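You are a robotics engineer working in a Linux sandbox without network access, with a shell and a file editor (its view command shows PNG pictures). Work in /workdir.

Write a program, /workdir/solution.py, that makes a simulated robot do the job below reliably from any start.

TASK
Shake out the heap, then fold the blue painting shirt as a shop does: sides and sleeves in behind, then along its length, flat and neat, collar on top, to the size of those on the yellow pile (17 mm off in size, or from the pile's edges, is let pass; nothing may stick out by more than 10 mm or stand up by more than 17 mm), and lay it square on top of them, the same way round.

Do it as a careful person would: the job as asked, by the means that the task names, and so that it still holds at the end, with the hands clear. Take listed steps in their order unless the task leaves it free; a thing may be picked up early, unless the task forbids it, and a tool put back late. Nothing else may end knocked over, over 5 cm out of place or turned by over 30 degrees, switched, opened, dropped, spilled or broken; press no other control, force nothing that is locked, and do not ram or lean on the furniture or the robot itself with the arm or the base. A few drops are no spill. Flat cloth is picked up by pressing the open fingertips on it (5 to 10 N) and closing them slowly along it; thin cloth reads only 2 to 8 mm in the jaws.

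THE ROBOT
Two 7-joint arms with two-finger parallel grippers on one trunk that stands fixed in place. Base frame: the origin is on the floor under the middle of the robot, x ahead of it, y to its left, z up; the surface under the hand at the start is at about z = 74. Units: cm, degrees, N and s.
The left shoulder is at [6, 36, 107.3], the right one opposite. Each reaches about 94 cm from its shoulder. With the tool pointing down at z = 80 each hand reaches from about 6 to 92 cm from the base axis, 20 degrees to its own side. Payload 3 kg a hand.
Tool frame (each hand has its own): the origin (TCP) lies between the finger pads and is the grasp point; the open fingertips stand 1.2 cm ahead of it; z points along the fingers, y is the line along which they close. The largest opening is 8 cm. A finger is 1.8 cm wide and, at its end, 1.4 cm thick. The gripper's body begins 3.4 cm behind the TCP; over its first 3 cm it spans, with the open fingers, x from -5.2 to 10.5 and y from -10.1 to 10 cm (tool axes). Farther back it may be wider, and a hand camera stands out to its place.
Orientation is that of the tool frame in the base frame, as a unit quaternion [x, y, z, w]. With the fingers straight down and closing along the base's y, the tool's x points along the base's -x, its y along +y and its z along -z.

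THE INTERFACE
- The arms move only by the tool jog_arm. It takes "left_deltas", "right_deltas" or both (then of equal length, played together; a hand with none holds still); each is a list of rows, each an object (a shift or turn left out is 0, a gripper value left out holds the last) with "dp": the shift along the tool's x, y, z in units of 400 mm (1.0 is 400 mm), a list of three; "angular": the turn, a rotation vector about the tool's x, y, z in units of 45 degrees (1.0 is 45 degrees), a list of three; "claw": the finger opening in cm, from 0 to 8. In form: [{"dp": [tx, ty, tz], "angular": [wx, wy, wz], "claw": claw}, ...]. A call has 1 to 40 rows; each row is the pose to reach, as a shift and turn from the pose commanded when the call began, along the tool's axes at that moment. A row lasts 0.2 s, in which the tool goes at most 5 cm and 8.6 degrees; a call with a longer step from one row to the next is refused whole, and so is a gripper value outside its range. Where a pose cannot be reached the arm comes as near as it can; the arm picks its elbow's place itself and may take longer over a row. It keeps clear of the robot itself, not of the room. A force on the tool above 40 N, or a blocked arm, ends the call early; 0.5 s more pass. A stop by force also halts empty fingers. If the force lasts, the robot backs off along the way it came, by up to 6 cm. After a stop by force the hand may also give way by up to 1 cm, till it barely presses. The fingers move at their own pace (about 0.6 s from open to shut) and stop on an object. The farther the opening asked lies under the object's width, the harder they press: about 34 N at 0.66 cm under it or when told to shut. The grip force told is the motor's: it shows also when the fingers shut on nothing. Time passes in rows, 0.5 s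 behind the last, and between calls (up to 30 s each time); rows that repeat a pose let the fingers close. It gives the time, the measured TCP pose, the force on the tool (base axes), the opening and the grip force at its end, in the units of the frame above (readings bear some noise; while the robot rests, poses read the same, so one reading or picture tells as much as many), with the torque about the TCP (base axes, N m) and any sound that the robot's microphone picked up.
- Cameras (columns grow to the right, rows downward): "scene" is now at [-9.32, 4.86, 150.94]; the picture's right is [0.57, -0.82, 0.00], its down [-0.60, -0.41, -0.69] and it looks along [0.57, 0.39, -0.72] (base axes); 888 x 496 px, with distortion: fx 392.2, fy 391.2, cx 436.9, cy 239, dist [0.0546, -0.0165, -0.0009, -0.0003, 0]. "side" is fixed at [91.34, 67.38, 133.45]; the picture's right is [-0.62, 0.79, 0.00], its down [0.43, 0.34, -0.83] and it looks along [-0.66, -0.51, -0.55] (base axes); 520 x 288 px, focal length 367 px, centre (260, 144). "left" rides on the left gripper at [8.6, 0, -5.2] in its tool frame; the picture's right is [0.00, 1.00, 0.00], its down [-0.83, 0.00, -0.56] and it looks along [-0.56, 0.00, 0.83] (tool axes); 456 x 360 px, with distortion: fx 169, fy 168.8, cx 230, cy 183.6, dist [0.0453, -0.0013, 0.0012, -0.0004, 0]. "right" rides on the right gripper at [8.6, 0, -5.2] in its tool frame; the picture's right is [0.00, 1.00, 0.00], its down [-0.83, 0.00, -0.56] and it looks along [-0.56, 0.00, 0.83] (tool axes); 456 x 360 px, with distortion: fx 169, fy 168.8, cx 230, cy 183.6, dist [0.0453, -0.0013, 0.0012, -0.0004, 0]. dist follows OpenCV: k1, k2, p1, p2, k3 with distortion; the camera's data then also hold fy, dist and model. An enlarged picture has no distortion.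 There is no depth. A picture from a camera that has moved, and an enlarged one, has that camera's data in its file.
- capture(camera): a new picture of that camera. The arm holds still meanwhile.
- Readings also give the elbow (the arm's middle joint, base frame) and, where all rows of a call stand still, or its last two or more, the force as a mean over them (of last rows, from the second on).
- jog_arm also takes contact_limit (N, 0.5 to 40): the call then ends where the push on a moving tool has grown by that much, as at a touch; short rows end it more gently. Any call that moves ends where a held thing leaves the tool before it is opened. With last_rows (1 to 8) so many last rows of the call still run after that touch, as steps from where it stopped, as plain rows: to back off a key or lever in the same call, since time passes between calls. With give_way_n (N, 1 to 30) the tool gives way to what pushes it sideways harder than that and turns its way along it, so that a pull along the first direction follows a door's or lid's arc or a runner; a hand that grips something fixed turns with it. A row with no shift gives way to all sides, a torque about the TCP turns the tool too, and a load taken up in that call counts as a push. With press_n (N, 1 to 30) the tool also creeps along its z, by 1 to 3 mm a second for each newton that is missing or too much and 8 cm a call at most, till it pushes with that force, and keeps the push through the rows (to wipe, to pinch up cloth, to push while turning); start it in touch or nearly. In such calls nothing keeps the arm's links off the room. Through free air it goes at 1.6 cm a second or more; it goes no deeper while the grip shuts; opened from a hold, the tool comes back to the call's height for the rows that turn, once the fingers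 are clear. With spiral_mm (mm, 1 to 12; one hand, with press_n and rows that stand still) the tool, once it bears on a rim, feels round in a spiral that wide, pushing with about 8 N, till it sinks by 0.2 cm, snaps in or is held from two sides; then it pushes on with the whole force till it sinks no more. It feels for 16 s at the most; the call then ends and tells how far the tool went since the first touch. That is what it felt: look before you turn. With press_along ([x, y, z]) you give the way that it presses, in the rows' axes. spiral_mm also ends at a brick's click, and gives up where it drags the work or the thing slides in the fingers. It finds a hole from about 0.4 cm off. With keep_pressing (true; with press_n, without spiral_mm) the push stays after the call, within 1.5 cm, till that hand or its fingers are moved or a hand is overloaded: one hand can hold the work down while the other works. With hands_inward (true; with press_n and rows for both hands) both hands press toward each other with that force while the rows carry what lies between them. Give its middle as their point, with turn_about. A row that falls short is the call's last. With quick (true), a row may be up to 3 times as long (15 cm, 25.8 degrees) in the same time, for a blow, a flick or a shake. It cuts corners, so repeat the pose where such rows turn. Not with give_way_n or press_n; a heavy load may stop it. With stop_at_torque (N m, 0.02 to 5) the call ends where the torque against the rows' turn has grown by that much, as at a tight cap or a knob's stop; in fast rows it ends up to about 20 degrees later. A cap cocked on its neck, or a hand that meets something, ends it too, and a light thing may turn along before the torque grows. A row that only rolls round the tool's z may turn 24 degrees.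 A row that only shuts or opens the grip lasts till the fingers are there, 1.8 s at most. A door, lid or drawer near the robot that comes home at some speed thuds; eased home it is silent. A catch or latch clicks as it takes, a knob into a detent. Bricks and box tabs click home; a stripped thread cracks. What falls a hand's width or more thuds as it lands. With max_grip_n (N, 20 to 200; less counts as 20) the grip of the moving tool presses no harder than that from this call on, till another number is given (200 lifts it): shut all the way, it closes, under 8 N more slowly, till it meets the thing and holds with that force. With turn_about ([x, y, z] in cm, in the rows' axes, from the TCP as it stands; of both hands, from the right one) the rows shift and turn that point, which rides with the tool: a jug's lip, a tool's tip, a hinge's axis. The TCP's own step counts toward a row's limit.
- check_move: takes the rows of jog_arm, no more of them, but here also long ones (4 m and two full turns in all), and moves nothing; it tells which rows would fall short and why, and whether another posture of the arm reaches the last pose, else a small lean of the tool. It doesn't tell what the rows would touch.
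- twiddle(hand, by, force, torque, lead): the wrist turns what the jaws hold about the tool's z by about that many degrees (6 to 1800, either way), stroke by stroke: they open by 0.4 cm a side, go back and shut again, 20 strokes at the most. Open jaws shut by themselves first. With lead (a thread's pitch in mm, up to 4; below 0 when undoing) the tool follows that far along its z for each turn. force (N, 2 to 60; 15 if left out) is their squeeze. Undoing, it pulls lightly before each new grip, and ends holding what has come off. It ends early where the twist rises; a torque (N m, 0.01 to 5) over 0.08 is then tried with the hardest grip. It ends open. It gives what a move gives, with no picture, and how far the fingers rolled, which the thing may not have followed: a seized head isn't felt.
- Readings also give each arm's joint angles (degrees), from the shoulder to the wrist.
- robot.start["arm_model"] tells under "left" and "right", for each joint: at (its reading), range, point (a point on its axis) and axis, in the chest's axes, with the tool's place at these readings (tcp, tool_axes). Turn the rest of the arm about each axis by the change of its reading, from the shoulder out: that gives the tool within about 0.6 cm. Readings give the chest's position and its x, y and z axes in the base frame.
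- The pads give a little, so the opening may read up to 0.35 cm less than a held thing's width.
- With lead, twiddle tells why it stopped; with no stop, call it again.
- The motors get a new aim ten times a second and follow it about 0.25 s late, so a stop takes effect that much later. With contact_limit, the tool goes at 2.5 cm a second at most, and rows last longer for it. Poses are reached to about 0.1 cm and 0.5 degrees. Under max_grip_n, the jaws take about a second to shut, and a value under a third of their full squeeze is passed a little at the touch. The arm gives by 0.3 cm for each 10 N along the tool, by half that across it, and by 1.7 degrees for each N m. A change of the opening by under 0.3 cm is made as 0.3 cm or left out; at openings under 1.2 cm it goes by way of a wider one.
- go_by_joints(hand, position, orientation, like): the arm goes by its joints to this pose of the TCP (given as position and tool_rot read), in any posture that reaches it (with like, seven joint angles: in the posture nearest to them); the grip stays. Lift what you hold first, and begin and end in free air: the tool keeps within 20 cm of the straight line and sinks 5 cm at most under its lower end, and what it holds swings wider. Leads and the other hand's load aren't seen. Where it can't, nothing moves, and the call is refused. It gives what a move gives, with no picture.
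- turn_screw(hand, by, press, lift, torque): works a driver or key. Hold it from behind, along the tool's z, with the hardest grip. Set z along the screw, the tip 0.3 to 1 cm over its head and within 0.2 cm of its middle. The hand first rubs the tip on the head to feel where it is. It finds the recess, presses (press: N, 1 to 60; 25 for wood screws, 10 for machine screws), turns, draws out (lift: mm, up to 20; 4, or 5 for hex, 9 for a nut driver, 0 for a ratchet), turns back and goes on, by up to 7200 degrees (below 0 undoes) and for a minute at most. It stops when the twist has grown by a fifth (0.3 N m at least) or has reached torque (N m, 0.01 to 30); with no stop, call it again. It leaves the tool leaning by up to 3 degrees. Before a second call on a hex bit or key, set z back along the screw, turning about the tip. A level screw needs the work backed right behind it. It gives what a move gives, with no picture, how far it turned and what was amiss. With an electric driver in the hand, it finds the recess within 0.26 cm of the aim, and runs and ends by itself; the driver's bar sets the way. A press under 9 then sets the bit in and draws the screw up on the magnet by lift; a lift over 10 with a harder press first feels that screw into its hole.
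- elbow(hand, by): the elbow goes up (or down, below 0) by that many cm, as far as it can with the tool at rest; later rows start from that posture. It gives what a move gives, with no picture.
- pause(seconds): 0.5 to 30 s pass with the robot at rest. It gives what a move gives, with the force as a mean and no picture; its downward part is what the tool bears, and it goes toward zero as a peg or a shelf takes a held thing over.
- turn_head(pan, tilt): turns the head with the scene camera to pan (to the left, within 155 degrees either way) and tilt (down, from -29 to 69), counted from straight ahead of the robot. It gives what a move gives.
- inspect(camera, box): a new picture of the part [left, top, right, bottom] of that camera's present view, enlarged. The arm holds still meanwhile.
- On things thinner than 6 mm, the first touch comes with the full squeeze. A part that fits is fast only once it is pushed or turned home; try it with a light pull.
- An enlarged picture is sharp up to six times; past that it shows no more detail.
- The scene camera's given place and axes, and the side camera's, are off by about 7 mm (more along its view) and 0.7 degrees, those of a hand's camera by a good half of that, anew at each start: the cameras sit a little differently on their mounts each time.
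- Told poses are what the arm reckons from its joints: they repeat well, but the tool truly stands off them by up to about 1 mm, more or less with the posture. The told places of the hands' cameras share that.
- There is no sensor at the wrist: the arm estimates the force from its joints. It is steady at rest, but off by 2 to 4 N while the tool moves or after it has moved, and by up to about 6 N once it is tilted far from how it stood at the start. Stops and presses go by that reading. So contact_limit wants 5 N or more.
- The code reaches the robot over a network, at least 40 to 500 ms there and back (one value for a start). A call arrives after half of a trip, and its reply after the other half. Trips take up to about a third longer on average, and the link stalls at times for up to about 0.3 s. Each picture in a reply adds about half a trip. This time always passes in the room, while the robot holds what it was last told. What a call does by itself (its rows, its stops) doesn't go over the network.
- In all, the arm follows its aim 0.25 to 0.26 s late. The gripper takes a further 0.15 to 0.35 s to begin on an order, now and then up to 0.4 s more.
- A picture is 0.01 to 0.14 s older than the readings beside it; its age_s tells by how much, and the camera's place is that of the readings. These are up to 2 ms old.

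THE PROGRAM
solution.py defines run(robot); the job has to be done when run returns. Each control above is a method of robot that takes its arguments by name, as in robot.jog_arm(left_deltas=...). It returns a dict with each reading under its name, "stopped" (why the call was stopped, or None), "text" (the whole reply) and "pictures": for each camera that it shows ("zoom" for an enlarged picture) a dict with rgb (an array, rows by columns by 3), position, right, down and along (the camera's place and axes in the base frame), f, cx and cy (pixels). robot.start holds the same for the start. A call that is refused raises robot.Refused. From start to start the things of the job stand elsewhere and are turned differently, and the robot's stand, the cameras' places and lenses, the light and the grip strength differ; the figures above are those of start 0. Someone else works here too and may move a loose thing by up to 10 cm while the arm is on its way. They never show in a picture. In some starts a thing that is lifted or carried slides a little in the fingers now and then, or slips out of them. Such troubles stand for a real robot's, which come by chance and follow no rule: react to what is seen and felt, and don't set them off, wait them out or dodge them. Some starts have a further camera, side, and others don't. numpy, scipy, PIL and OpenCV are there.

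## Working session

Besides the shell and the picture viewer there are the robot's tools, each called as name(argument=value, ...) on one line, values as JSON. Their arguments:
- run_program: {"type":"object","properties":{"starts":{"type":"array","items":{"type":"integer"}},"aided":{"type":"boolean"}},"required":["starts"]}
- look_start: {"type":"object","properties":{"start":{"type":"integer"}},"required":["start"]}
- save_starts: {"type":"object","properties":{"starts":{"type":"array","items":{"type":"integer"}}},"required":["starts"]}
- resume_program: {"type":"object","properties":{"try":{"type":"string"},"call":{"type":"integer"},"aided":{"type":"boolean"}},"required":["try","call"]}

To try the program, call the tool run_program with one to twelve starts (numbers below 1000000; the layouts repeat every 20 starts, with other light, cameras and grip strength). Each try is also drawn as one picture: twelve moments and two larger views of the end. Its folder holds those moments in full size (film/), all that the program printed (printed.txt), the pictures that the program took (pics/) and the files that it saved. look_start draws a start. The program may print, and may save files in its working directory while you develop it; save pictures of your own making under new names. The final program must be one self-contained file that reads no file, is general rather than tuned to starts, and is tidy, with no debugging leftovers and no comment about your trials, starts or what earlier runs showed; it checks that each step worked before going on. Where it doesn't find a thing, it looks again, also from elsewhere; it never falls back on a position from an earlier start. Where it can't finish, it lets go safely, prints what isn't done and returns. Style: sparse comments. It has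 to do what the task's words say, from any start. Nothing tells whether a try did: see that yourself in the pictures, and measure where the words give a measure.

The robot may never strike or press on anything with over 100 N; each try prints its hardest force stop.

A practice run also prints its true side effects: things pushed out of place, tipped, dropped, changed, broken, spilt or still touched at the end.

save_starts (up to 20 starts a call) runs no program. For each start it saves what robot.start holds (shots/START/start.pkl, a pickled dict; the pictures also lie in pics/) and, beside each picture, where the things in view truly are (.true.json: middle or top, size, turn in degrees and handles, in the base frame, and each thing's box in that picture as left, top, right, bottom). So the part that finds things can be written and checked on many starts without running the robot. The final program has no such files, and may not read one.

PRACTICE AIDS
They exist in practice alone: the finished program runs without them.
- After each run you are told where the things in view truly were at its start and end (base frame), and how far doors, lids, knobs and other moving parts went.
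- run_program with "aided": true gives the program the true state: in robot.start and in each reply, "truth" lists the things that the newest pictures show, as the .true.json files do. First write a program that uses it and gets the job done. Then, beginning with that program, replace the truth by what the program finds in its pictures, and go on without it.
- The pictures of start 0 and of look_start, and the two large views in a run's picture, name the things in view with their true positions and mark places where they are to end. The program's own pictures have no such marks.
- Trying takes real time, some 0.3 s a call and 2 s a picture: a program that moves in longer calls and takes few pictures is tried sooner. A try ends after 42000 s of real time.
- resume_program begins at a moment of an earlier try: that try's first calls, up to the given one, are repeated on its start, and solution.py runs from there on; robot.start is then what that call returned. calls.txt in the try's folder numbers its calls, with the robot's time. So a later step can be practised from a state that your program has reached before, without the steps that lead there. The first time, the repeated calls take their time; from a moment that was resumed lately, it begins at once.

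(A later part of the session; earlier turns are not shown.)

```bash
cd /workdir; cat src/c_motion.py
```

```text
# ---------------------------------------------------------------- moving

def attitude(pose):
    yaw, lean_x, lean_y = np.radians(pose[3:6])
    return Rotation.from_rotvec([lean_y, -lean_x, 0]) * Rotation.from_rotvec([0, 0, yaw]) * DOWN


def tips_at(point, height, yaw, lean=(0, 0), opening=0.0):
    """The pose that has the fingertips around a point, with their lowest edge at this height."""
    pose = np.r_[point, 0, yaw, lean, opening].astype(float)
    axes = attitude(pose).as_matrix()
    pose[:2] -= 0.9 * axes[:2, 2]
    pose[2] = height + np.abs(axes[2]) @ (0.9, opening / 2 + 1.4, 1.2)
    return pose


def shifted(pose, way=(0, 0), up=0.0, opening=None):
    pose = pose + np.r_[way, up, 0, 0, 0, 0]
    if opening is not None:
        pose[6] = opening
    return pose


def stretch(hand, pose):
    """Distance from shoulder to wrist; the arm is straight at about 71.7."""
    axis = attitude(pose).apply([0, 0, 1])
    arm = pose[:3] - 21 * axis - SHOULDER[hand]
    return np.hypot(norm(arm - (arm @ axis) * axis) - 8.8, arm @ axis)


def outward(hand, point):
    return heading(point[:2] - SHOULDER[hand][:2])


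def easy_yaw(hand, point, yaw):
    """Of the two yaws that close along the same line, the one in the middle of the wrist's range."""
    return near(yaw, outward(hand, point) + (30 if hand == 'right' else -30), 180)


def turn_between(a, b):
    return abs(b[3] - a[3]) + norm(b[4:6] - a[4:6])


class Arms:
    """Moves the hands in step through keys: dicts of a pose per hand and, if wanted, a 'step' per row."""

    def __init__(self, robot):
        self.robot = robot
        self.pose = {hand: np.r_[np.zeros(6), robot.start[hand + '_grip_width']] for hand in HANDS}
        self.read(robot.start)

    def read(self, reply):
        self.state = reply
        for hand in HANDS:
            turn = Rotation.from_quat(reply[hand + '_tool_rot'])
            axis = turn.apply([0, 0, 1])
            lean = np.degrees(np.arctan2(norm(axis[:2]), -axis[2])) * unit(heading(axis))
            yaw = -(attitude(np.r_[0, 0, 0, 0, lean]).inv() * turn).as_rotvec(degrees=True)[2]
            old = self.pose[hand]
            self.pose[hand] = np.r_[reply[hand + '_position'], near(yaw, old[3]), lean, old[6]]

    def grip(self, hand):
        return self.state[hand + '_grip_width']

    def holds(self, hand):
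        return self.pose[hand][6] == 0 and self.grip(hand) > 0.08

    def trace(self, keys, coarse=False):
        paths = {hand: [self.pose[hand]] for hand in HANDS if any(hand in key for key in keys)}
        for key in keys:
            step, turn = (30, 45) if coarse else (key.get('step', 4.6), 8.4)
            legs = [(path, key.get(hand, path[-1])) for hand, path in paths.items()]
            count = max(int(max(norm(end[:3] - path[-1][:3]) / step, turn_between(path[-1], end) / turn)) + 1
                        for path, end in legs)
            for path, end in legs:
                leg = np.linspace(path[-1], end, count + 1)[1:]
                leg[:, 6] = end[6]
                path.extend(leg)
        return {hand: path[1:] for hand, path in paths.items()}

    def rows(self, paths):
        calls = {}
        for hand, path in paths.items():
            start = self.pose[hand]
            back, opening, turn = attitude(start).inv(), start[6], np.zeros(3)
            rows = calls[hand + '_deltas'] = []
            for pose in path:
                short = (back * attitude(pose)).as_rotvec(degrees=True)
                turn = min(short, short * (1 - 360 / max(norm(short), 1e-6)), key=lambda way: norm(way - turn))
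                rows.append({'dp': (back.apply(pose[:3] - start[:3]) / 40).tolist(), 'angular': (turn / 45).tolist()})
                if pose[6] != opening:
                    opening = rows[-1]['claw'] = float(pose[6])
        return calls

    def reaches(self, keys):
        paths = {hand: path[:40] for hand, path in self.trace(keys, coarse=True).items()}
        return 'every row is in reach' in self.robot.check_move(**self.rows(paths))['text']

    def jog(self, paths, **options):
        reply = self.robot.jog_arm(**self.rows(paths), **options)
        for hand, path in paths.items():
            self.pose[hand] = path[-1]
        self.read(reply)
        if reply['stopped']:
            raise Setback(f"a move was stopped: {reply['stopped']}")

    def move(self, *keys, holding=()):
        paths = self.trace(keys)
        while any(paths.values()):
            count = min(sum(turn_between(self.pose[hand], pose) < 165 for pose in path[:40])
                        for hand, path in paths.items())
            self.jog({hand: path[:count] for hand, path in paths.items()})
            for hand, path in paths.items():
                if norm(self.pose[hand][:3] - path[count - 1][:3]) > 1.5:
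                    raise Setback(f'the {hand} hand fell short')
            paths = {hand: path[count:] for hand, path in paths.items()}
        self.check(holding)

    def check(self, hands):
        for hand in hands:
            if not self.holds(hand):
                raise Setback(f'the {hand} hand has no hold of the cloth')

    def shake(self, hands, depth, times):
        paths = {hand: [shifted(self.pose[hand], up=-depth), self.pose[hand]] * times + [self.pose[hand]] * 2
                 for hand in hands}
        self.jog(paths, quick=True)
        self.check(hands)

    def pinch(self, hands, force=7, slowly=False, creep=None):
        """Presses the open fingertips on the cloth and shuts them; creep keeps one finger where it is."""
        count = int((max(self.pose[hand][6] for hand in hands) - 1.2) / 0.5) if slowly else 0
        paths = {}
        for hand in hands:
            pose = self.pose[hand]
            way = (creep or {}).get(hand, np.zeros(2))
            openings = [pose[6]] * (2 if slowly else 3) + list(np.linspace(pose[6], 1.2, count + 1)[1:]) + [0]
            paths[hand] = [shifted(pose, way * (pose[6] - max(opening, 0.6)) / 2, 0, opening) for opening in openings]
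        self.jog(paths, press_n=force)
        self.check(hands)

    def release(self, sweeps, opening=4.0, rise=8):
        """Opens, strokes the pinched ridge flat and rises."""
        low = {}
        for hand in sweeps:
            pose = self.pose[hand]
            low[hand] = shifted(pose, up=abs(attitude(pose).as_matrix()[2, 1]) * opening / 2, opening=opening)
        self.move(low, *({hand: shifted(low[hand], sweep * part, up) for hand, sweep in sweeps.items()}
                         for part, up in ((0.5, 0), (1, 0), (1, rise))))

    def untwist(self, hand):
        """Brings an elbow that has drifted sideways back up."""
        if abs(self.state[hand + '_joint angles'][2]) > 60:
            self.read(self.robot.go_by_joints(
                hand=hand, position=self.state[hand + '_position'], orientation=self.state[hand + '_tool_rot'],
                like=self.robot.start[hand + '_joint angles']))
```

```bash
cd /workdir; cat src/d_job.py | head -330
```

```text
# ---------------------------------------------------------------- the job

class Job:
    def __init__(self, robot):
        self.robot = robot
        self.arms = Arms(robot)
        self.camera_error = np.zeros(2)
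        self.front = self.pile = None

    # ---- room around the hands

    def surface(self, point, margin=0.0):
        return self.pile.top if self.pile and self.pile.distance(point) < margin else TABLE

    def clearance(self, pose):
        return min(point[2] - self.surface(point, 0.3) for point in pose[:3] + attitude(pose).apply(HAND_HULL))

    def carry(self, hand, point, height, yaw, lean=(0, 0)):
        """A pose for the closed hand, leaning as far as reach needs and high enough to touch nothing."""
        for extra in range(0, 70, 3):
            pose = tips_at(point, height, yaw, lean + extra * unit(outward(hand, point)))
            if stretch(hand, pose) < 70.2:
                break
        return shifted(pose, up=max(0, 0.5 - self.clearance(pose)))

    def grips(self, hand, point, yaw, opening, tilt=0, twists=(0, -15, 15, -30, 30)):
        """Poses that pinch at a point, best first; the hand tilts only about the line it closes along."""
        found = []
        for twist in twists:
            for lean in sorted(range(-34, 23), key=lambda lean: abs(lean - tilt)):
                pose = tips_at(point, self.surface(point) + 0.3, yaw + twist, lean * unit(yaw + twist), opening)
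                if stretch(hand, pose) < 71 and self.clearance(pose) > 0.1:
                    found.append((abs(twist) + abs(lean - tilt), pose))
                    break
        return [pose for _, pose in sorted(found, key=lambda option: option[0])]

    def descend(self, plans, gap=0.7):
        """Brings the open hands down on the grips of the first plan that is in reach; returns its rest."""
        for grips, rest in plans:
            low = {hand: pose - np.r_[attitude(pose).apply([0, 0, gap]), 0, 0, 0, 0] for hand, pose in grips.items()}
            # The right hand gets under the left forearm before that comes down.
            high = {hand: shifted(pose, up=24 if hand == 'left' and len(low) > 1 else 7) for hand, pose in low.items()}
            for hand, pose in high.items():
                while stretch(hand, pose) > 71:
                    pose[:2] -= unit(outward(hand, pose))
            if self.arms.reaches([high, low, grips, *rest]):
                self.arms.move(high, low)
                return rest
        raise Setback('the hands cannot reach the next grip')

    def withdraw(self):
        """Takes the empty hands up and out of each other's way."""
        left, right = (self.arms.pose[hand] for hand in HANDS)
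        key = {'left': shifted(left, up=max(0, 96 - left[2]), opening=8)}
        if norm(right[:3] - PARK[:3]) > 3:
            key['right'] = shifted(right, (PARK[:2] - right[:2]) / 4, max(0, 88 - right[2]), 8)
        while stretch('left', key['left']) > 70.5:
            key['left'][:2] -= unit(outward('left', left))
        return key

    # ---- looking

    def look(self, point, height=48, yaw=0):
        """An enlarged picture by the left hand from above a point, with the right hand parked."""
        pose = np.r_[point, TABLE + height, yaw, -19 * unit(yaw), 8].astype(float)
        pose[:3] -= attitude(pose).apply(HAND_CAMERA)
        while stretch('left', pose) > 70:
            pose[:2] -= 0.5 * unit(outward('left', pose))
        self.arms.move(self.withdraw(), {'left': pose, 'right': PARK})
        for hand in HANDS:
            self.arms.untwist(hand)
        return self.corrected(self.robot.inspect(camera='left', box=[88, 8, 372, 232])['pictures']['zoom'])

    def corrected(self, picture):
        shift = self.camera_error @ [picture['right'], picture['down']]
        return dict(picture, position=np.asarray(picture['position']) + shift)

    def wide_views(self):
        yield self.corrected(self.robot.capture(camera='left')['pictures']['left'])
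        yield self.robot.capture(camera='scene')['pictures']['scene']

    def survey(self):
        """Finds the table's edge, the offset of the hand camera and the pile."""
        self.robot.turn_head(pan=28, tilt=40)
        turned, straight = (self.look(WORK_AREA - (3, 0), yaw=yaw) for yaw in (-180, 0))
        heaps = [find_cloth(picture, 'blue', find_table_front(straight), TABLE + 2) for picture in (turned, straight)]
        if all(heaps) and norm(heaps[0].centre - heaps[1].centre) < 2.5:
            error = (heaps[0].centre - heaps[1].centre) / 2
            self.camera_error = np.linalg.solve(np.array([straight['right'], straight['down']])[:, :2].T, error)
        self.front = find_table_front(self.corrected(straight))
        for wide in self.wide_views():
            rough = find_cloth(wide, 'yellow', self.front, TABLE + 3)
            if rough:
                close = self.look(rough.centre, 36)
                shape = find_cloth(close, 'yellow', self.front, TABLE + 3)
                if shape:
                    return self.measure_pile(close, find_height([wide, close], shape))
        raise Setback('the yellow pile is not in view')

    def measure_pile(self, picture, top):
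        for _ in range(3):
            shape = find_cloth(picture, 'yellow', self.front, top - 1.1)
            if shape and not shape.cut_off:
                self.pile = Pile(shape, top)
                return
            shape = shape or next(filter(None, (find_cloth(wide, 'yellow', self.front, top)
                                                for wide in self.wide_views())), None)
            if not shape:
                break
            picture = self.look(shape.centre, 38)
        raise Setback('the yellow pile is not in view')

    def see_pile(self):
        self.measure_pile(self.look(self.pile.centre, 36), self.pile.top)

    def see_shirt(self, point=WORK_AREA):
        for _ in range(3):
            shirt = find_cloth(self.look(point), 'blue', self.front)
            if shirt and not shirt.cut_off:
                return shirt
            rough = next(filter(None, (find_cloth(wide, 'blue', self.front) for wide in self.wide_views())), None)
            if not rough:
                break
            point = (rough.points.min(0) + rough.points.max(0)) / 2
        if not shirt:
            raise Setback('the blue shirt is not in view')
        return shirt

    # ---- shaking out

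    def pick(self, hand, tip, inward, gap=1.2):
        point = tip + 1.5 * unit(inward)
        yaw = easy_yaw(hand, point, inward + 90)
        grips = self.grips(hand, point, yaw, 5.5, twists=(0, -25, 25, -50, 50, -80, 80))
        self.descend((({hand: grip}, []) for grip in grips), gap)
        self.arms.pinch([hand])

    def trail(self, watch):
        """Shakes the shirt by the left hand and drags it out, so that its farthest tip trails behind."""
        start, end = np.array([self.front + 7.5, 24]), np.array([self.front + 29, 71])
        while self.pile.distance(start) < 9:
            start[1] += 1
        left = self.arms.pose['left']
        self.arms.move({'left': shifted(left, up=14)}, {'left': tips_at(start, TABLE + 57, 0, (15, 0))},
                       holding=['left'])
        self.arms.shake(['left'], 12, 3)
        keys = [{'left': tips_at(start + (end - start) * part, TABLE + height, 0), 'step': 4}
                for part, height in ((0.03, 51), (0.5, 24), (1, 3))]
        if watch:
            keys[-1]['right'] = np.r_[start + (2, -4), TABLE + 26, 55, 0, 0, 8]
        self.arms.move(*keys, holding=['left'])
        return end

    def trailing_tip(self):
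        for _ in range(2):
            held = self.arms.pose['left']
            shirt = find_cloth(self.robot.capture(camera='right')['pictures']['right'], 'blue', self.front)
            if not shirt:
                return None
            tip, inward = shirt.tip(lambda points: (points - held[:2]) @ unit(heading(held[:2] - shirt.centre) + 180), 0)
            if tip[0] > self.front + 2.5:
                return tip, inward
            self.arms.move({'left': shifted(held, (6, 0))}, holding=['left'])
        return None

    def shake_out(self, tip, inward, is_corner):
        """Gets the shirt by two opposite ends, shakes it and lays it down; returns where these ends lie."""
        for _ in range(4):
            self.pick('left', tip, inward, gap=1.2 if is_corner else 2)
            end = self.trail(watch=is_corner)
            found = is_corner and self.trailing_tip()
            if found and norm(found[0] - end) > 43 and norm(found[0] - SHOULDER['right'][:2]) < 81:
                self.pick('right', *found)
                return self.lay_diagonal()
            self.arms.release({'left': np.zeros(2)})
            tip, inward = self.see_shirt(WORK_AREA + (-3, 5)).tip(lambda points: norm(points - end), self.front)
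            is_corner = True
        raise Setback('the shirt stays bunched')

    def lay_diagonal(self):
        span = norm(self.arms.pose['left'][:2] - self.arms.pose['right'][:2]) - 3.5
        end = np.array([self.front + 3.5, 27])

        def hold(point, height, way=84):
            return {'right': self.carry('right', point, TABLE + height, 55, 12 * unit(55)),
                    'left': self.carry('left', point + span * unit(way), TABLE + height, 0)}

        self.arms.move(hold(end + (8, -1), 14, 70), hold(end + (14, -4), 42), holding=HANDS)
        self.arms.shake(HANDS, 12, 2)
        self.arms.move(hold(end + (27, -4), 34, 88), dict(hold(end, 2), step=3.5), holding=HANDS)
        self.arms.release({hand: np.zeros(2) for hand in HANDS})
        return end, end + span * unit(84)

    def hem_corner(self, shirt, collar, ends):
        """On the shirt as laid by its ends, the tip that is most likely a corner of the hem."""
        way = heading(ends[1] - ends[0])
        apex = shirt.farthest(unit(way - 90))
        if (apex - ends[0]) @ unit(way - 90) > 34:
            goal = apex
        elif collar:
            goal = max(ends, key=lambda end: norm(end - collar.middle))
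        else:
            goal = min(ends, key=lambda end: norm(end - apex))
        return shirt.tip(lambda points: points @ unit(heading(goal - shirt.centre)) - 0.3 * norm(points - goal), self.front)

    # ---- laying out by the shoulders

    def shoulder_hold(self, span, point, height, way, apart=8, lean=(0, 0)):
        return {'right': self.carry('right', point, TABLE + height, way, apart * unit(way) + lean),
                'left': self.carry('left', point + span * unit(way), TABLE + height, way - 180, -apart * unit(way))}

    def shoulder_plans(self, collar, right_near):
        right, left = sorted(collar.grips, key=lambda point: norm(point - right_near))
        way = near(heading(left - right), 100)
        show = np.array([self.front + 19.5, 25])
        rest = [self.shoulder_hold(collar.span, right, 8, way + np.clip(82 - way, -15, 15)),
                self.shoulder_hold(collar.span, (right + show) / 2, 27, (way + 2 * 82) / 3),
                self.shoulder_hold(collar.span, show, 47, 82)]
        return [({'right': r, 'left': l}, rest) for tilt in (6, 18)
                for r in self.grips('right', right, way, 4, tilt)[:3]
                for l in self.grips('left', left, way - 180, 4, tilt)[:1]]

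    def take_shoulders(self, plans):
        """Holds the shirt up by its shoulders and shakes it; tells whether its front faces the robot."""
        rest = self.descend(plans)
        self.arms.pinch(HANDS)
        self.arms.move(*rest, holding=HANDS)
        self.arms.shake(HANDS, 10, 2)
        picture = self.robot.capture(camera='scene')['pictures']['scene']
        left, right = (self.arms.pose[hand][:3] for hand in HANDS)
        chest = project(picture, np.array([left, right, right - (0, 0, 36), left - (0, 0, 36)]))
        inside = cv2.fillConvexPoly(np.zeros(picture['rgb'].shape[:2], np.uint8), chest.astype(np.int32), 1) > 0
        colours = balanced(np.log(picture['rgb'].astype(np.float32) + 8), ~inside)
        return count_spots(ndi.binary_dilation(inside, iterations=8) & (colours[..., 2] - colours[..., 0] > 0.45)) >= 4

    def turn_round(self, span):
        """Lays the shirt down crosswise, so that the hands can swap shoulders; returns the far one's place."""
        for y in np.arange(22, 34, 0.5):
            x = min(self.front + 4.5, SHOULDER['right'][0] + np.sqrt(82.5 ** 2 - (y + 36) ** 2) - span)
            end = np.array([max(x, self.front + 2), y])
            if min(self.pile.distance(end + (along, 0)) for along in range(0, 26, 3)) > 6:
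                break
        for way, lean in product((0, 10), (30, 45)):
            keys = [self.shoulder_hold(span, end + (0, back), height, way + turn, 8, lean * tilt * unit(80))
                    for back, height, turn, tilt in ((20, 38, 15, 1), (15, 19, 0, 1), (0, 2, 0, 0.3))]
            if self.arms.reaches(keys):
                self.arms.move(*keys, holding=HANDS)
                self.arms.release({hand: np.zeros(2) for hand in HANDS})
                return end + span * unit(way)
        raise Setback('the shirt cannot be turned round')

    def lay_flat(self, span):
        """Draws the shirt face up over the table's edge, then by the neck until the hem is on the table."""
        y = np.clip(self.pile.hull[:, 0, 1].max() + 5, 22, 29)
        end = np.array([SHOULDER['right'][0] + np.sqrt(84 ** 2 - (y + 36) ** 2), y])
        start = np.array([self.front - 5.5, y + 2.5])
        course = ((start, 45), (start, 31), (start + (end - start) * 0.65, 9), (end, 1.8))
        self.arms.move(*(dict(self.shoulder_hold(span, point, height, 87, 12), step=4) for point, height in course),
                       holding=HANDS)
        self.arms.release({hand: np.zeros(2) for hand in HANDS}, rise=5)
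        for _ in range(3):
            shirt = self.see_shirt(WORK_AREA - (0, 4))
            collar = find_collar(shirt, 0, 16)
            if not collar or abs(near(collar.facing, 0)) > 30:
                raise Setback('the shirt does not lie flat')
            if shirt.points[:, 0].min() > self.front + 1:
                return shirt, collar
            on_table = collar.middle[0] - self.front
            self.tug(collar.back - 1.5 * unit(collar.facing), max(2 * self.pile.length + 2.5 - on_table, 4))
        raise Setback('the hem hangs over the edge')

    def tug(self, point, distance):
        self.descend(({'left': grip}, []) for grip in self.grips('left', point, -90, 4))
        self.arms.pinch(['left'])
        self.arms.move(*(dict(left=self.carry('left', point + (distance * part, 0), TABLE + height, -90), step=2.5)
                         for part, height in ((0.2, 1.5), (0.8, 1.5), (1, 0.7))), holding=['left'])
        self.arms.release({'left': np.zeros(2)}, rise=6)

    # ---- folding

    def fold_behind(self, shirt, line, goal, side, height, inward):
        """Lifts the shirt along a line from hem to shoulder and lays it again with the outer part under it."""
        way = heading(line[1] - line[0])
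        along = unit(way)
        hem = shirt.rim(line[0], -along) + 3.3 * along
        shoulder = shirt.rim(line[1], along) - 1.3 * along
        span = norm(shoulder - hem) + 0.6
        end, end_way = goal(hem, way)
        out = unit(end_way + 90 * side)
        top = end - out * inward

        def hold(point, lift, way, twist, right, left=0):
            return {'right': self.carry('right', point, TABLE + lift, way + twist, right * unit(way + 90)),
                    'left': self.carry('left', point + span * unit(way), TABLE + lift, way, left * unit(way + 90))}

        def plans():
            for (right, left), grip in product(((45, 10), (45, -20), (60, 0)),
                                               self.grips('right', hem - 1.6 * along, way + 85, 3.8, 6)[:2]):
                twist = grip[3] - way
                rest = [hold(hem - out, 3, way, twist, 10),
                        hold((hem + top) / 2, 0.7 * height, (way + end_way) / 2, twist, 0.6 * right, 0.6 * left),
                        hold(top, height, end_way, twist, right, left),
                        dict(hold(end - 6 * out, 4.5, end_way, twist, 20), step=3),
                        dict(hold(end, 1.3, end_way, twist, 10), step=2)]
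                for other in self.grips('left', shoulder, way, 3.5)[:1]:
                    yield {'right': grip, 'left': other}, rest

        rest = self.descend(plans())
        self.arms.pinch(HANDS, 9, slowly=True, creep={'right': along})
        self.arms.move(*rest, holding=HANDS)
        self.arms.release({'left': 2 * out, 'right': -2 * unit(end_way)}, 3.5)

    def strip_site(self):
        """Hem corner and direction for the first folded edge: clear of the pile, and within the right arm's reach."""
        sites = []
        for way, y in product(range(0, 16, 2), np.arange(19, 32, 0.5)):
            corner = np.array([self.front + 2.5 + self.pile.width * unit(way)[1], y])
            if min(self.pile.distance(corner + along * unit(way)) for along in range(0, 46, 2)) > 2:
                hem, middle = (norm(corner + a * unit(way) + b * unit(way + 90) - SHOULDER['right'][:2])
                               for a, b in ((2, self.pile.width - 1.5), (self.pile.length - 2, 2)))
                sites.append((max(hem - 3, middle), way, corner))
        if not sites:
            raise Setback('there is no room beside the pile')
        _, way, corner = min(sites, key=lambda site: site[0])
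        return corner, way

    def fold_sides(self, shirt, collar):
        width = self.pile.width
        way = heading(collar.middle - shirt.centre)
        corners = [shirt.farthest(unit(way + turn)) for turn in (135, -135)]
```

```bash
cd /workdir; cat src/d_job.py | tail -n +331; cat mock2.py
```

```text
        hem = np.mean(corners, axis=0)
        way, length = heading(collar.middle - hem), norm(collar.middle - hem)
        if norm(corners[0] - corners[1]) < 1.45 * width or length < 1.75 * self.pile.length:
            raise Setback('the shirt does not lie flat')
        if count_spots(shirt.plain) < 4:
            raise Setback('the shirt lies face down')
        along, across = unit(way), unit(way + 90)
        corner, site = self.strip_site()
        line = [hem + 8 * along - (width / 2 - 1.3) * across, collar.middle - 10 * along - (width / 2 - 0.9) * across]
        self.fold_behind(shirt, line, lambda *_: (corner + 3.3 * unit(site) + 1.2 * unit(site + 90), site), -1, 24, 27)

        shirt = self.see_shirt(corner + 23 * unit(site) + 12 * unit(site + 90))
        point, facing = shirt.side(site - 90)
        along, across = unit(facing + 90), -unit(facing)
        if np.percentile((shirt.points - point) @ across, 0.2) < -1:
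            raise Setback('the first side is not folded in')
        point = point + along * ((shirt.centre - point) @ along)
        line = [point - 13 * along + (width - 1.6) * across, point + 13 * along + (width - 1) * across]
        self.fold_behind(shirt, line, lambda hem, way: (hem + 0.5 * across, way), 1, 16, 15)
        return point + width / 2 * across, facing + 90

    def measure_strip(self, middle, way):
        """The middle of the line for the last fold, the strip's direction and its width there."""
        shirt = self.see_shirt(middle)
        (a, facing_a), (b, facing_b) = shirt.side(way - 90), shirt.side(way + 90)
        way = (facing_a + facing_b) / 2
        along, across = unit(way), unit(way + 90)
        local = (shirt.outline - (a + b) / 2) @ np.array([along, across]).T
        if abs(np.ptp(local[:, 1]) - self.pile.width) > 2.6:
            raise Setback('the sides are not folded to the size of the pile')
        middle = (a + b) / 2 + (local[:, 0].max() - self.pile.length - 0.9) * along
        a, b = shirt.rim(middle, -across), shirt.rim(middle, across)
        return (a + b) / 2, way, norm(b - a)

    def lay_on_pile(self, middle, way, width):
        """Lifts the strip by its middle and lays it on the pile with the lower half under the collar's half."""
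        pile, reach = self.pile, width / 2 - 2
        ahead = unit(pile.facing)

        def hold(point, height, way, twist, lean, apart):
            across = unit(way + 90)
            return {'right': self.carry('right', point - (reach + 0.2) * across, height, way + 90 + twist,
                                        apart[0] * across + lean * unit(way)),
                    'left': self.carry('left', point + (reach + 0.2) * across, height, way - 90,
                                       -apart[1] * across + lean * unit(way))}

        def plans():
            rights = self.grips('right', middle - reach * unit(way + 90), way + 90, 7.2, 15, (0, -10, -20, -35, 15))
            for (lean, last), right in product(((25, 35), (25, 22), (15, 10)), rights[:3]):
                twist, tilt = right[3] - way - 90, norm(right[4:6])
                apart = (tilt, np.clip(30 - tilt, 8, 21))
                rest = [hold(middle, TABLE + 5, way, twist, 0, apart),
                        hold(middle, pile.top + 25, way, twist, lean / 2, (15, 15))]
                for place, height, tip, step in ((pile.length / 2, 25, lean, 4), (pile.length / 2 + 1.3, 21, lean, 3),
                                                 (-3, 6.5, lean, 3), (2.4 - pile.length / 2, 1.3, last, 2)):
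                    rest.append(dict(hold(pile.centre + place * ahead, pile.top + height, pile.facing, twist / 2, tip,
                                          (15, 15)), step=step))
                for left in self.grips('left', middle + reach * unit(way + 90), way - 90, 7.2, apart[1])[:1]:
                    yield {'right': right, 'left': left}, rest

        rest = self.descend(plans())
        self.arms.pinch(HANDS, 10, slowly=True)
        self.arms.move(*rest[:3], holding=HANDS)
        self.robot.capture(camera='scene')
        self.arms.move(*rest[3:], holding=HANDS)
        held = dict(self.arms.pose)
        self.arms.move(*({hand: shifted(held[hand], -back * ahead, up, 3) for hand in HANDS}
                         for back, up in ((0, 0.5), (1.5, 1), (3, 2), (4, 9))))

    def check_result(self):
        pile = self.pile
        shirt = find_cloth(self.look(pile.centre, 36), 'blue', self.front, pile.top + 1)
        if not shirt:
            return 'the shirt is not on the pile'
        local = (shirt.outline - pile.centre) @ np.array([unit(pile.facing), unit(pile.facing + 90)]).T
        over = np.r_[local.max(0), -local.min(0)] - np.tile([pile.length, pile.width], 2) / 2
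        if np.abs(over).max() > 1.7 or np.abs(over[:2] + over[2:]).max() > 1.7:
            return f'the edges lie {np.round(over, 1)} cm off those of the pile'
        return None

    # ---- the whole

    def let_go(self):
        """Puts down whatever the hands hold, on the free part of the table."""
        held = [hand for hand in HANDS if self.arms.holds(hand)]
        pose = dict(self.arms.pose)
        free = {hand: shifted(pose[hand], up=max(0, 86 - pose[hand][2]), opening=8) for hand in HANDS if hand not in held}
        if free:
            self.arms.move(free)
        if held and max(pose[hand][2] for hand in held) > self.surface(pose[held[0]], -99) + 5:
            way = np.array([48, 27 if 'right' in held else 45]) - pose[held[-1]][:2]
            away = {'right': PARK} if held == ['left'] else {'left': np.r_[55, 62, 105, 0, 0, 0, 8.]} if held == ['right'] else {}
            self.arms.move(dict(away, **{hand: shifted(pose[hand], up=max(0, 100 - pose[hand][2])) for hand in held}),
                           *({hand: self.carry(hand, pose[hand][:2] + way, TABLE + height, pose[hand][3]) for hand in held}
                             for height in (34, 8)))
        if held:
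            self.arms.release({hand: np.zeros(2) for hand in held})

    def work(self):
        ends, right_near = None, None
        while self.arms.state['time_s'] < TIME_LIMIT:
            try:
                shirt = self.see_shirt()
                collar = find_collar(shirt, 6.3, 7)
                plans = collar and self.shoulder_plans(collar, SHOULDER['right'][:2] if right_near is None else right_near)
                known, ends, right_near = ends, None, None
                if not plans and known:
                    ends = self.shake_out(*self.hem_corner(shirt, collar, known), is_corner=True)
                elif not plans:
                    ends = self.shake_out(*shirt.tip(lambda points: norm(points - shirt.centre), self.front), is_corner=False)
                elif not self.take_shoulders(plans):
                    right_near = self.turn_round(collar.span)
                else:
                    middle, way = self.fold_sides(*self.lay_flat(collar.span))
                    self.see_pile()
                    self.lay_on_pile(*self.measure_strip(middle, way))
                    return self.check_result()
            except Setback as setback:
                print(f'Starting again, as {setback}.')
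                self.let_go()
        return 'the shirt could not be laid out and folded in time'


def run(robot):
    job = Job(robot)
    try:
        job.survey()
        fault = job.work()
    except (Setback, robot.Refused) as trouble:
        fault = str(trouble)
        job.arms.move(job.withdraw())
    print(f'Not done: {fault}.' if fault else 'The folded shirt lies on the pile.')cat: mock2.py: No such file or directory
```

```bash
cd /workdir/src; cat build.sh; cat mock2.py; cat tv.py; ls ../runs ../dev; cat ../dev/kin.py | head -120
```

```text
#!/bin/bash
cd /workdir/src; cat a_head.py b_vision.py c_motion.py d_job.py "$@" > /workdir/solution.py
import sys, pickle, numpy as np, cv2, os, inspect as insp
from scipy.spatial.transform import Rotation as Rot
sys.path.insert(0,'/workdir/dev')
from kin import Arm
from vis import project
from piles import P as PILES
def U(a): return np.array([np.cos(np.radians(a)),np.sin(np.radians(a))])
def H(v): return np.degrees(np.arctan2(v[1],v[0]))
NECK=[(-5.6,1.2),(-4.7,0),(-3.3,.7),(-1.5,1.15),(1.5,1.15),(3.3,.7),(4.7,0),(5.6,1.2)]
FLAT=[(-15.5,43.5),(-15,18),(-17.5,18),(-16,6),(-13.3,4.6)]+NECK+[(13.3,4.6),(16,6),(17.5,18),(15,18),(15.5,43.5)]
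ONCE=[(-15.5,43.5),(-19,25),(-14.5,17.2),(-18.5,19.8),(-24.3,11.7),(-13.3,4.6)]+NECK+[(13.3,4.6),(24.3,11.7)]
AFOLD=[(-15.5,43.5),(-15,18),(-17.5,18),(-16,6),(-13.3,4.6)]+NECK+[(9.2,2.8),(9.2,43.5)]
STRIP=[(-9.2,43.5),(-9.2,2.8)]+NECK+[(9.2,2.8),(9.2,43.5)]
PACK=[(-8.6,22.3),(-9.2,1)]+NECK+[(9.2,1),(8.6,22.3)]
def place(shape,neck,facing):
    s=np.array(shape,float); return np.array(neck)+s[:,:1]*U(facing-90)-s[:,1:]*U(facing)
SPOTS=[(-6,14),(-2,14),(2,14),(6,14),(6,18),(-3,20),(1,19),(4,25),(-4,27)]
def seg(p,q,n=7): return np.linspace(p,q,n)
class Mock:
    class Refused(Exception): pass
    def __init__(s,k,wrong=False,mirror=False,verbose=False):
        s.start=pickle.load(open(f'/workdir/shots/{k}/start.pkl','rb')); s.t=0; s.k=k; s.v=verbose
        s.arm={h:Arm(h,s.start) for h in ('left','right')}; s.w={'left':8,'right':8}
        s.poly=np.array([(46,30),(50,45),(60,48),(66,40),(60,28)],float); s.spots=[]; s.wrong=wrong; s.mirror=mirror; s.checks=0
        s.err=np.array([.3,-.25,0]); s.warn=[]; s.mingap={}
    def where(s):
        return [f.function for f in insp.stack() if f.filename.endswith('solution.py')]
    def state(s,pics={}):
        d={'stopped':None,'text':'','time_s':round(s.t,1),'pictures':pics}
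        for h,a in s.arm.items():
            x,R,P,A=a.fk(a.q)
            d.update({h+'_position':x.tolist(),h+'_tool_rot':Rot.from_matrix(R).as_quat().tolist(),h+'_contact_force':[0,0,0],h+'_grip_width':s.w[h],h+'_finger_force':0,h+'_joint angles':np.degrees(a.q).round(1).tolist(),h+'_elbow':P[3].tolist()})
        return d
    def gap(s):
        pts=[];rad=[]
        for a in s.arm.values():
            x,R,P,A=a.fk(a.q); z=R[:,2]; F=x-21*z; W=F+(P[5]-F)-A[5]*((P[5]-F)@A[5]); E=P[3]-A[3]*((P[3]-P[1])@A[3])
            parts=[(seg(P[1],E),7),(seg(E,W),6.5),(seg(W,F,3),5.5),(seg(F-5*z,x-12*z),5),(seg(x-6.5*z-R[:,1]*7,x-6.5*z+R[:,1]*7),3.2),(seg(x-6*z,x-6*z+R[:,0]*8.5,3),2)]
            pts.append(np.vstack([p for p,_ in parts])); rad.append(np.concatenate([[r]*len(p) for p,r in parts]))
        return (np.linalg.norm(pts[0][:,None]-pts[1][None],axis=2)-rad[0][:,None]-rad[1][None]).min()
    def play(s,rows,quick=False,long=False):
        n=len(next(iter(rows.values()))); assert 1<=n<=40 and all(len(r)==n for r in rows.values()),n
        o={h:s.arm[h].fk(s.arm[h].q)[:2] for h in rows}; last={h:(np.zeros(3),Rot.identity()) for h in rows}; worst={}; gap=99
        for i in range(n):
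            for h,r in rows.items():
                a=s.arm[h]; dp=np.array(r[i].get('dp',[0,0,0]))*40; dr=Rot.from_rotvec(np.array(r[i].get('angular',[0,0,0]))*np.pi/4)
                m=3 if quick else 1
                if not long: assert np.linalg.norm(dp-last[h][0])<=5*m and np.degrees((last[h][1].inv()*dr).magnitude())<=8.6*m,(h,i,dp,last[h][0])
                last[h]=(dp,dr); tgt=(o[h][0]+o[h][1]@dp,Rot.from_matrix(o[h][1])*dr)
                a.q,e,an=a.path(*tgt,2) if long else a.ik(*tgt,it=25)
                if e>.3 or an>1.5: worst[h]=max(worst.get(h,(0,)),(round(float(e),1),round(float(an),1),i,np.degrees(a.q).round().tolist()))
                if 'claw' in r[i] and not long: assert 0<=r[i]['claw']<=8; s.w[h]=max(r[i]['claw'],.4)
            gap=min(gap,s.gap())
        return n,worst,gap
    def jog_arm(s,left_deltas=None,right_deltas=None,quick=False,**kw):
        rows={h:r for h,r in (('left',left_deltas),('right',right_deltas)) if r}; was=dict(s.w)
        before={h:np.array(s.state()[h+'_position'][:2]) for h in s.arm}
        n,worst,gap=s.play(rows,quick); wh=s.where(); tag='/'.join(w for w in wh[::-1] if w not in('run','work','jog','move'))
        if worst: s.warn.append(f'SHORT {tag} {worst}')
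        if gap<2: s.warn.append(f'GAP {tag} {gap:.1f}')
        s.t+=(.45 if 'press_n' in kw else .2)*n+.7+('press_n' in kw)*1.3
        st=s.state(); L,R=np.array(st['left_position'][:2]),np.array(st['right_position'][:2])
        if s.v: print(f'{s.t:6.1f} {tag:45s} n={n} gap={gap:.0f}',np.round(st['left_position'],1),np.round(st['right_position'],1))
        if 'trail' in wh and st['left_position'][2]<80: s.poly=np.array([L+(3,-2),L+(-3,2),(40,36),(43,26),(52,32)]); s.spots=[]
        if any(was[h]<1 and s.w[h]>1 for h in s.w):
            L,R=before['left'],before['right']
            if 'lay_diagonal' in wh:
                a=H(L-R); f=a-38.6-90; s.poly=place(ONCE,(0,0),f); s.poly+=R-2*U(a)-s.poly[-1]
                if s.mirror: d=(s.poly-(L+R)/2)@U(a); s.poly=s.poly-2*d[:,None]*U(a); s.mirror=False
            elif 'turn_round' in wh or ('lay_flat' in wh and 'tug' not in wh):
                f=H(L-R)-90; s.neck=((L+R)/2+4.9*U(f),f); s.set(FLAT,'lay_flat' in wh); s.wrong=False
            elif 'tug' in wh: s.neck=(L+2.7*U(s.neck[1]),s.neck[1]); s.set(FLAT,True)
            elif 'fold_behind' in wh:
                f=H(L-R); first=not hasattr(s,'first'); s.first=1
                s.neck=(L+3.7*U(f)+(8.25 if first else -8.25)*U(f+90),f); s.set(AFOLD if first else STRIP,True)
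            elif 'lay_on_pile' in wh:
                f=H(L-R)-90; s.neck=((L+R)/2+20.3*U(f),f); s.poly=place(PACK,*s.neck); s.spots=[]; s.z=79.2
        return st
    z=74.3
    def set(s,shape,spots):
        s.poly=place(shape,*s.neck); s.poly[:,0]=np.maximum(s.poly[:,0],34.2); s.spots=place(SPOTS,*s.neck) if spots else []
    def check_move(s,left_deltas=None,right_deltas=None):
        rows={h:r for h,r in (('left',left_deltas),('right',right_deltas)) if r}; q={h:a.q.copy() for h,a in s.arm.items()}
        n,worst,gap=s.play(rows,long=True); s.checks+=1
        for h in q: s.arm[h].q=q[h]
        if worst or gap<0: s.warn.append(f'check {s.where()[2]} {worst} gap {gap:.1f}')
        return {'text':'short' if worst or gap<0 else 'every row is in reach'}
    def turn_head(s,**k): s.t+=1; return s.state()
    def go_by_joints(s,hand,position,orientation,like=None):
        a=s.arm[hand]; a.q,e,an=a.ik(np.array(position),Rot.from_quat(orientation),np.radians(like),it=60); s.t+=2.5; s.warn.append('untwist '+hand); return s.state()
    def shot(s,camera,box=None):
        p=dict(s.start['pictures'][camera]); p={k:(np.array(v,float) if k in('position','right','down','along') else v) for k,v in p.items()}; true=p
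        if camera in s.arm:
            x,R,_,_=s.arm[camera].fk(s.arm[camera].q)
            p.update(position=x+R@[8.6,0,-5.2],right=R@[0,1,0],down=R@[-.8275,0,-.5615],along=R@[-.5615,0,.8275])
            if box:
                m=456/(box[2]-box[0]); p.pop('dist'); p.pop('fy'); p.update(f=169*m,cx=(230-box[0])*m,cy=(183.6-box[1])*m)
            true=dict(p,position=p['position']+s.err[0]*p['right']+s.err[1]*p['down'])
        im=np.full_like(p['rgb'],160)
        def fill(pts,z,c): 
            pts=np.array(pts,float); pts=np.vstack([np.linspace(a,b,8) for a,b in zip(pts,np.roll(pts,-1,0))])
            if pts.shape[1]==2: pts=np.c_[pts,np.full(len(pts),z)]
            cv2.fillPoly(im,[(project(true,pts)*16).astype(np.int32)],c,cv2.LINE_AA,4)
        ring=np.array([U(a) for a in range(0,360,45)])
        if camera in s.arm: fill([(34.5,-20),(34.5,95),(25,95),(25,-20)],74,(150,100,50))
        t=PILES[s.k]; f=t['yaw']+90; n=np.array(t['centre'][:2])+11.15*U(f)
        fill(place(PACK,n,f),77.1,(220,180,60))
        for q in place(SPOTS[:7],n,f): fill(q+ring*.9,78.2,(230,230,230))
        if 'take_shoulders' in s.where():
            st=s.state(); L,R=np.array(st['left_position']),np.array(st['right_position']); v=(L-R)/np.linalg.norm(L-R)
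            fill([L+3*v,R-3*v,R-3*v-[0,0,40],L+3*v-[0,0,40]],0,(25,60,120))
            if not s.wrong:
                for u,d in SPOTS: fill([(L+R)/2+(u+a)*v-[0,0,d-4+b] for a,b in ring],0,(150,150,60))
        else:
            fill(s.poly,s.z,(75,125,195))
            for q in s.spots: fill(q+ring*.8,s.z,(230,220,100))
        p['rgb']=im; s.t+=.3; s.last=im
        return p
    def capture(s,camera): return s.state({camera:s.shot(camera)})
    def inspect(s,camera,box): return s.state({'zoom':s.shot(camera,box)})
if __name__=='__main__':
    g={}; exec(compile(open('/workdir/solution.py').read(),'solution.py','exec'),g)
    os.makedirs('/tmp/mock',exist_ok=True); os.chdir('/tmp/mock')
    for k in sys.argv[2:]:
        m=Mock(int(k),'w' in sys.argv[1],'m' in sys.argv[1],'v' in sys.argv[1]); print('== start',k); g['run'](m)
        print('   time',round(m.t),'checks',m.checks); [print('   ',w[:230]) for w in m.warn[:12]]
import sys,glob,time; sys.path.insert(0,'/workdir/dev')
exec(open('/workdir/src/a_head.py').read()+open('/workdir/src/b_vision.py').read())
from vis import load,ortho,montage
def draw(pic,sh,marks=(),z=74.3,x0=25,x1=95,y0=0,y1=85,s=5,lines=()):
    im=ortho(pic,z,x0,x1,y0,y1,s); f=lambda p:(int(round((y1-p[1])*s)),int(round((x1-p[0])*s)))
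    if sh is not None:
        for p in sh.outline[::2]: cv2.circle(im,f(p),0,(255,255,0))
    for p in marks: cv2.circle(im,f(p),3,(255,0,255),-1)
    for a,b in lines: cv2.line(im,f(a),f(b),(0,255,0))
    return im
if __name__=='__main__':
    R='/workdir/runs/'
    fs=[f'003_start{k}/t3z' for k in range(12)]+['004_start9/flat','005_start9/flat','006_start9/flat','007_start9/flat0','007_start9/flat','009_start9/A','011_start9/B','005_start9/strip']
    ims=[]
    for f in fs:
        pic=load(R+f+'.pkl'); t=time.time(); sh=find_cloth(pic,'blue',34.5); c=find_collar(sh,0,60); t=time.time()-t
        print(f,round(find_table_front(pic),1),round(t,2),sh.cut_off,count_spots(sh.plain),c and (round(c.misfit,1),np.round(c.flanks,1),round(c.span,1),round(norm(c.grips[0]-c.grips[1]),1)))
        ims.append(draw(pic,sh,c.grips+[c.middle,c.back] if c else []))
    montage(ims,5,labels=fs)
../dev:
chain.py
e1.py
e2.py
kin.py
lay_search.py
lib0.py
lib1.py
lib2.py
lib3.py
m_left.jpg
m_right.jpg
m_scene.jpg
mock.py
piles.py
r1.py
r2.py
r3.py
r4.py
r5.py
r6.py
r7.py
r8.py
t.py
tone.py
v.jpg
vis.py

../runs:
002_start0
003_start0
003_start1
003_start10
003_start11
003_start2
003_start3
003_start4
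003_start5
003_start6
003_start7
003_start8
003_start9
004_start9
005_start9
006_start9
007_start9
008_start9
009_start9
010_start9
011_start9
012_start9
013_start9
014_start9
import numpy as np, pickle
from scipy.spatial.transform import Rotation as Rot
ST=pickle.load(open('/workdir/shots/0/start.pkl','rb'))
def rodr(a,t):
    K=np.array([[0,-a[2],a[1]],[a[2],0,-a[0]],[-a[1],a[0],0]]);return np.eye(3)+np.sin(t)*K+(1-np.cos(t))*K@K
class Arm:
    def __init__(s,h,st=ST):
        m=st['arm_model'][h]; c=np.array(st['chest position'])
        s.at=np.radians(m['at']); s.rng=np.radians(m['range']); s.pt=np.array(m['point'])+c
        s.ax=np.array(m['axis']); s.ax/=np.linalg.norm(s.ax,axis=1)[:,None]
        s.tcp=np.array(m['tcp'])+c; s.R=Rot.from_matrix(np.array(m['tool_axes']).T).as_matrix(); s.q=s.at.copy()
    def fk(s,q):
        R=np.eye(3);t=np.zeros(3);P=[];A=[]
        for i in range(7):
            P.append(R@s.pt[i]+t);A.append(R@s.ax[i])
            Ri=rodr(s.ax[i],q[i]-s.at[i]); t=t+R@(s.pt[i]-Ri@s.pt[i]); R=R@Ri
        return R@s.tcp+t,R@s.R,np.array(P),np.array(A)
    def ik(s,p,r,q=None,it=40):
        q=(s.q if q is None else q).copy(); Rm=r.as_matrix()
        for k in range(it):
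            x,R,P,A=s.fk(q)
            e=np.r_[(p-x),30*Rot.from_matrix(Rm@R.T).as_rotvec()]
            if np.abs(e).max()<.02 and k>1: break
            J=np.vstack([np.cross(A,x-P).T,30*A.T])
            Ji=J.T@np.linalg.inv(J@J.T+(2+e@e)*np.eye(6)); Jn=np.linalg.pinv(J)
            mid=s.rng.mean(1);half=(s.rng[:,1]-s.rng[:,0])/2
            g=-((q-mid)/half)**5*.15; g[2]-=.03*q[2]
            d=Ji@e+(np.eye(7)-Jn@J)@g*(k<it-10)
            q=np.clip(q+d*min(1,.2/max(np.abs(d).max(),1e-9)),s.rng[:,0],s.rng[:,1])
        x,R,P,A=s.fk(q)
        return q,np.linalg.norm(p-x),np.degrees(Rot.from_matrix(Rm@R.T).magnitude())
    def path(s,p,r,n=12):
        from scipy.spatial.transform import Slerp
        x,R,_,_=s.fk(s.q); sl=Slerp([0,1],Rot.concatenate([Rot.from_matrix(R),r])); q=s.q
        for t in np.arange(1,n+1)/n: q,e,a=s.ik(x+(np.array(p)-x)*t,sl(t),q)
        return q,e,a
if __name__=='__main__':
    from lib0 import ori
    R=Arm('right')
    for z in (75.2,80,100,120,135,140):
        out=[]
        for tilt in (0,15,30,45,60,75,90):
            best=0
            for rad in np.arange(95,50,-1):
                a=np.radians(55); p=np.array([6+rad*np.cos(a),-36+rad*np.sin(a),z])
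                q,e,an=R.path(p,ori(55,tilt,55),4)
                if e<.2 and an<.5: best=rad;break
            out.append(int(best))
        print(z,out)
```

```bash
cd /workdir/src; sed -i 's/if worst or gap<0: s.warn/if worst or gap<-3: s.warn/; s/if worst or gap<0 else/if worst or gap<-3 else/' mock2.py; ./build.sh; time (timeout 560 python3 mock2.py - 9 0 8 17 2>&1 | cut -c1-250)
```

```text
== start 9
The folded shirt lies on the pile.
   time 198 checks 8
    GAP fold_sides/fold_behind/descend 0.9
    GAP fold_sides/fold_behind/pinch 0.0
    GAP fold_sides/fold_behind -0.4
    GAP fold_sides/fold_behind/descend 1.2
    GAP fold_sides/fold_behind/pinch 0.2
    GAP fold_sides/fold_behind 0.0
    GAP fold_sides/fold_behind/release 0.2
== start 0
Starting again, as the hands cannot reach the next grip.
Starting again, as the hands cannot reach the next grip.
Starting again, as the hands cannot reach the next grip.
Starting again, as the hands cannot reach the next grip.
Starting again, as the hands cannot reach the next grip.
Not done: the shirt could not be laid out and folded in time.
   time 563 checks 55
    check fold_behind {'right': (10.1, 4.1, 7, [50.0, 99.0, 81.0, 35.0, -71.0, -32.0, -27.0])} gap -1.5
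    check fold_behind {'right': (10.1, 4.1, 7, [50.0, 99.0, 81.0, 35.0, -71.0, -32.0, -12.0])} gap -1.5
    check fold_behind {'right': (10.1, 4.1, 7, [50.0, 99.0, 81.0, 35.0, -71.0, -32.0, -27.0])} gap -0.5
    check fold_behind {'right': (10.1, 4.1, 7, [50.0, 99.0, 81.0, 35.0, -71.0, -32.0, -12.0])} gap -0.5
    check fold_behind {'right': (13.4, 14.2, 8, [50.0, 99.0, 86.0, 35.0, -81.0, -33.0, -22.0])} gap -0.5
    check fold_behind {'right': (13.4, 14.2, 8, [50.0, 99.0, 86.0, 35.0, -81.0, -33.0, -7.0])} gap -0.5
    check fold_behind {'right': (10.1, 4.1, 7, [50.0, 99.0, 81.0, 35.0, -71.0, -32.0, -27.0])} gap -1.5
    check fold_behind {'right': (10.1, 4.1, 7, [50.0, 99.0, 81.0, 35.0, -71.0, -32.0, -12.0])} gap -1.5
    check fold_behind {'right': (10.1, 4.1, 7, [50.0, 99.0, 81.0, 35.0, -71.0, -32.0, -27.0])} gap -0.5
    check fold_behind {'right': (10.1, 4.1, 7, [50.0, 99.0, 81.0, 35.0, -71.0, -32.0, -12.0])} gap -0.5
    check fold_behind {'right': (13.4, 14.2, 8, [50.0, 99.0, 86.0, 35.0, -81.0, -33.0, -22.0])} gap -0.5
    check fold_behind {'right': (13.4, 14.2, 8, [50.0, 99.0, 86.0, 35.0, -81.0, -33.0, -7.0])} gap -0.5
== start 8
Starting again, as the hands cannot reach the next grip.
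Starting again, as the hands cannot reach the next grip.
Starting again, as the hands cannot reach the next grip.
Starting again, as the hands cannot reach the next grip.
Starting again, as the hands cannot reach the next grip.
Not done: the shirt could not be laid out and folded in time.
   time 563 checks 55
    check fold_behind {'right': (10.2, 4.0, 7, [50.0, 99.0, 81.0, 35.0, -70.0, -33.0, -27.0])} gap -1.4
    check fold_behind {'right': (10.2, 4.0, 7, [50.0, 99.0, 81.0, 35.0, -70.0, -33.0, -12.0])} gap -1.5
    check fold_behind {'right': (10.2, 4.0, 7, [50.0, 99.0, 81.0, 35.0, -70.0, -33.0, -27.0])} gap -0.3
    check fold_behind {'right': (10.2, 4.0, 7, [50.0, 99.0, 81.0, 35.0, -70.0, -33.0, -12.0])} gap -0.4
    check fold_behind {'right': (13.6, 14.4, 8, [50.0, 99.0, 86.0, 34.0, -81.0, -33.0, -22.0])} gap -0.3
    check fold_behind {'right': (13.6, 14.3, 8, [50.0, 99.0, 86.0, 34.0, -81.0, -33.0, -7.0])} gap -0.4
    check fold_behind {'right': (10.2, 4.0, 7, [50.0, 99.0, 81.0, 35.0, -70.0, -33.0, -27.0])} gap -1.4
    check fold_behind {'right': (10.2, 4.0, 7, [50.0, 99.0, 81.0, 35.0, -70.0, -33.0, -12.0])} gap -1.5
    check fold_behind {'right': (10.2, 4.0, 7, [50.0, 99.0, 81.0, 35.0, -70.0, -33.0, -27.0])} gap -0.3
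    check fold_behind {'right': (10.2, 4.0, 7, [50.0, 99.0, 81.0, 35.0, -70.0, -33.0, -12.0])} gap -0.4
    check fold_behind {'right': (13.6, 14.4, 8, [50.0, 99.0, 86.0, 34.0, -81.0, -33.0, -22.0])} gap -0.3
    check fold_behind {'right': (13.6, 14.3, 8, [50.0, 99.0, 86.0, 34.0, -81.0, -33.0, -7.0])} gap -0.4
== start 17
Starting again, as the hands cannot reach the next grip.
Starting again, as the sides are not folded to the size of the pile.
Starting again, as the sides are not folded to the size of the pile.
Not done: the shirt could not be laid out and folded in time.
   time 545 checks 24
    GAP fold_sides/fold_behind/descend 0.8
    GAP fold_sides/fold_behind/pinch -0.1
    GAP fold_sides/fold_behind -0.9
    GAP fold_sides/fold_behind/pinch 1.2
    GAP fold_sides/fold_behind 1.0
    GAP fold_sides/fold_behind/release 2.0
    GAP fold_sides/fold_behind/descend 0.8
    GAP fold_sides/fold_behind/pinch -0.2
    GAP fold_sides/fold_behind -0.9
    GAP fold_sides/fold_behind/descend -1.7
    GAP fold_sides/fold_behind/pinch -1.9
    GAP fold_sides/fold_behind -2.3
real	1m14.004s
user	1m12.222s
sys	0m2.944s
```

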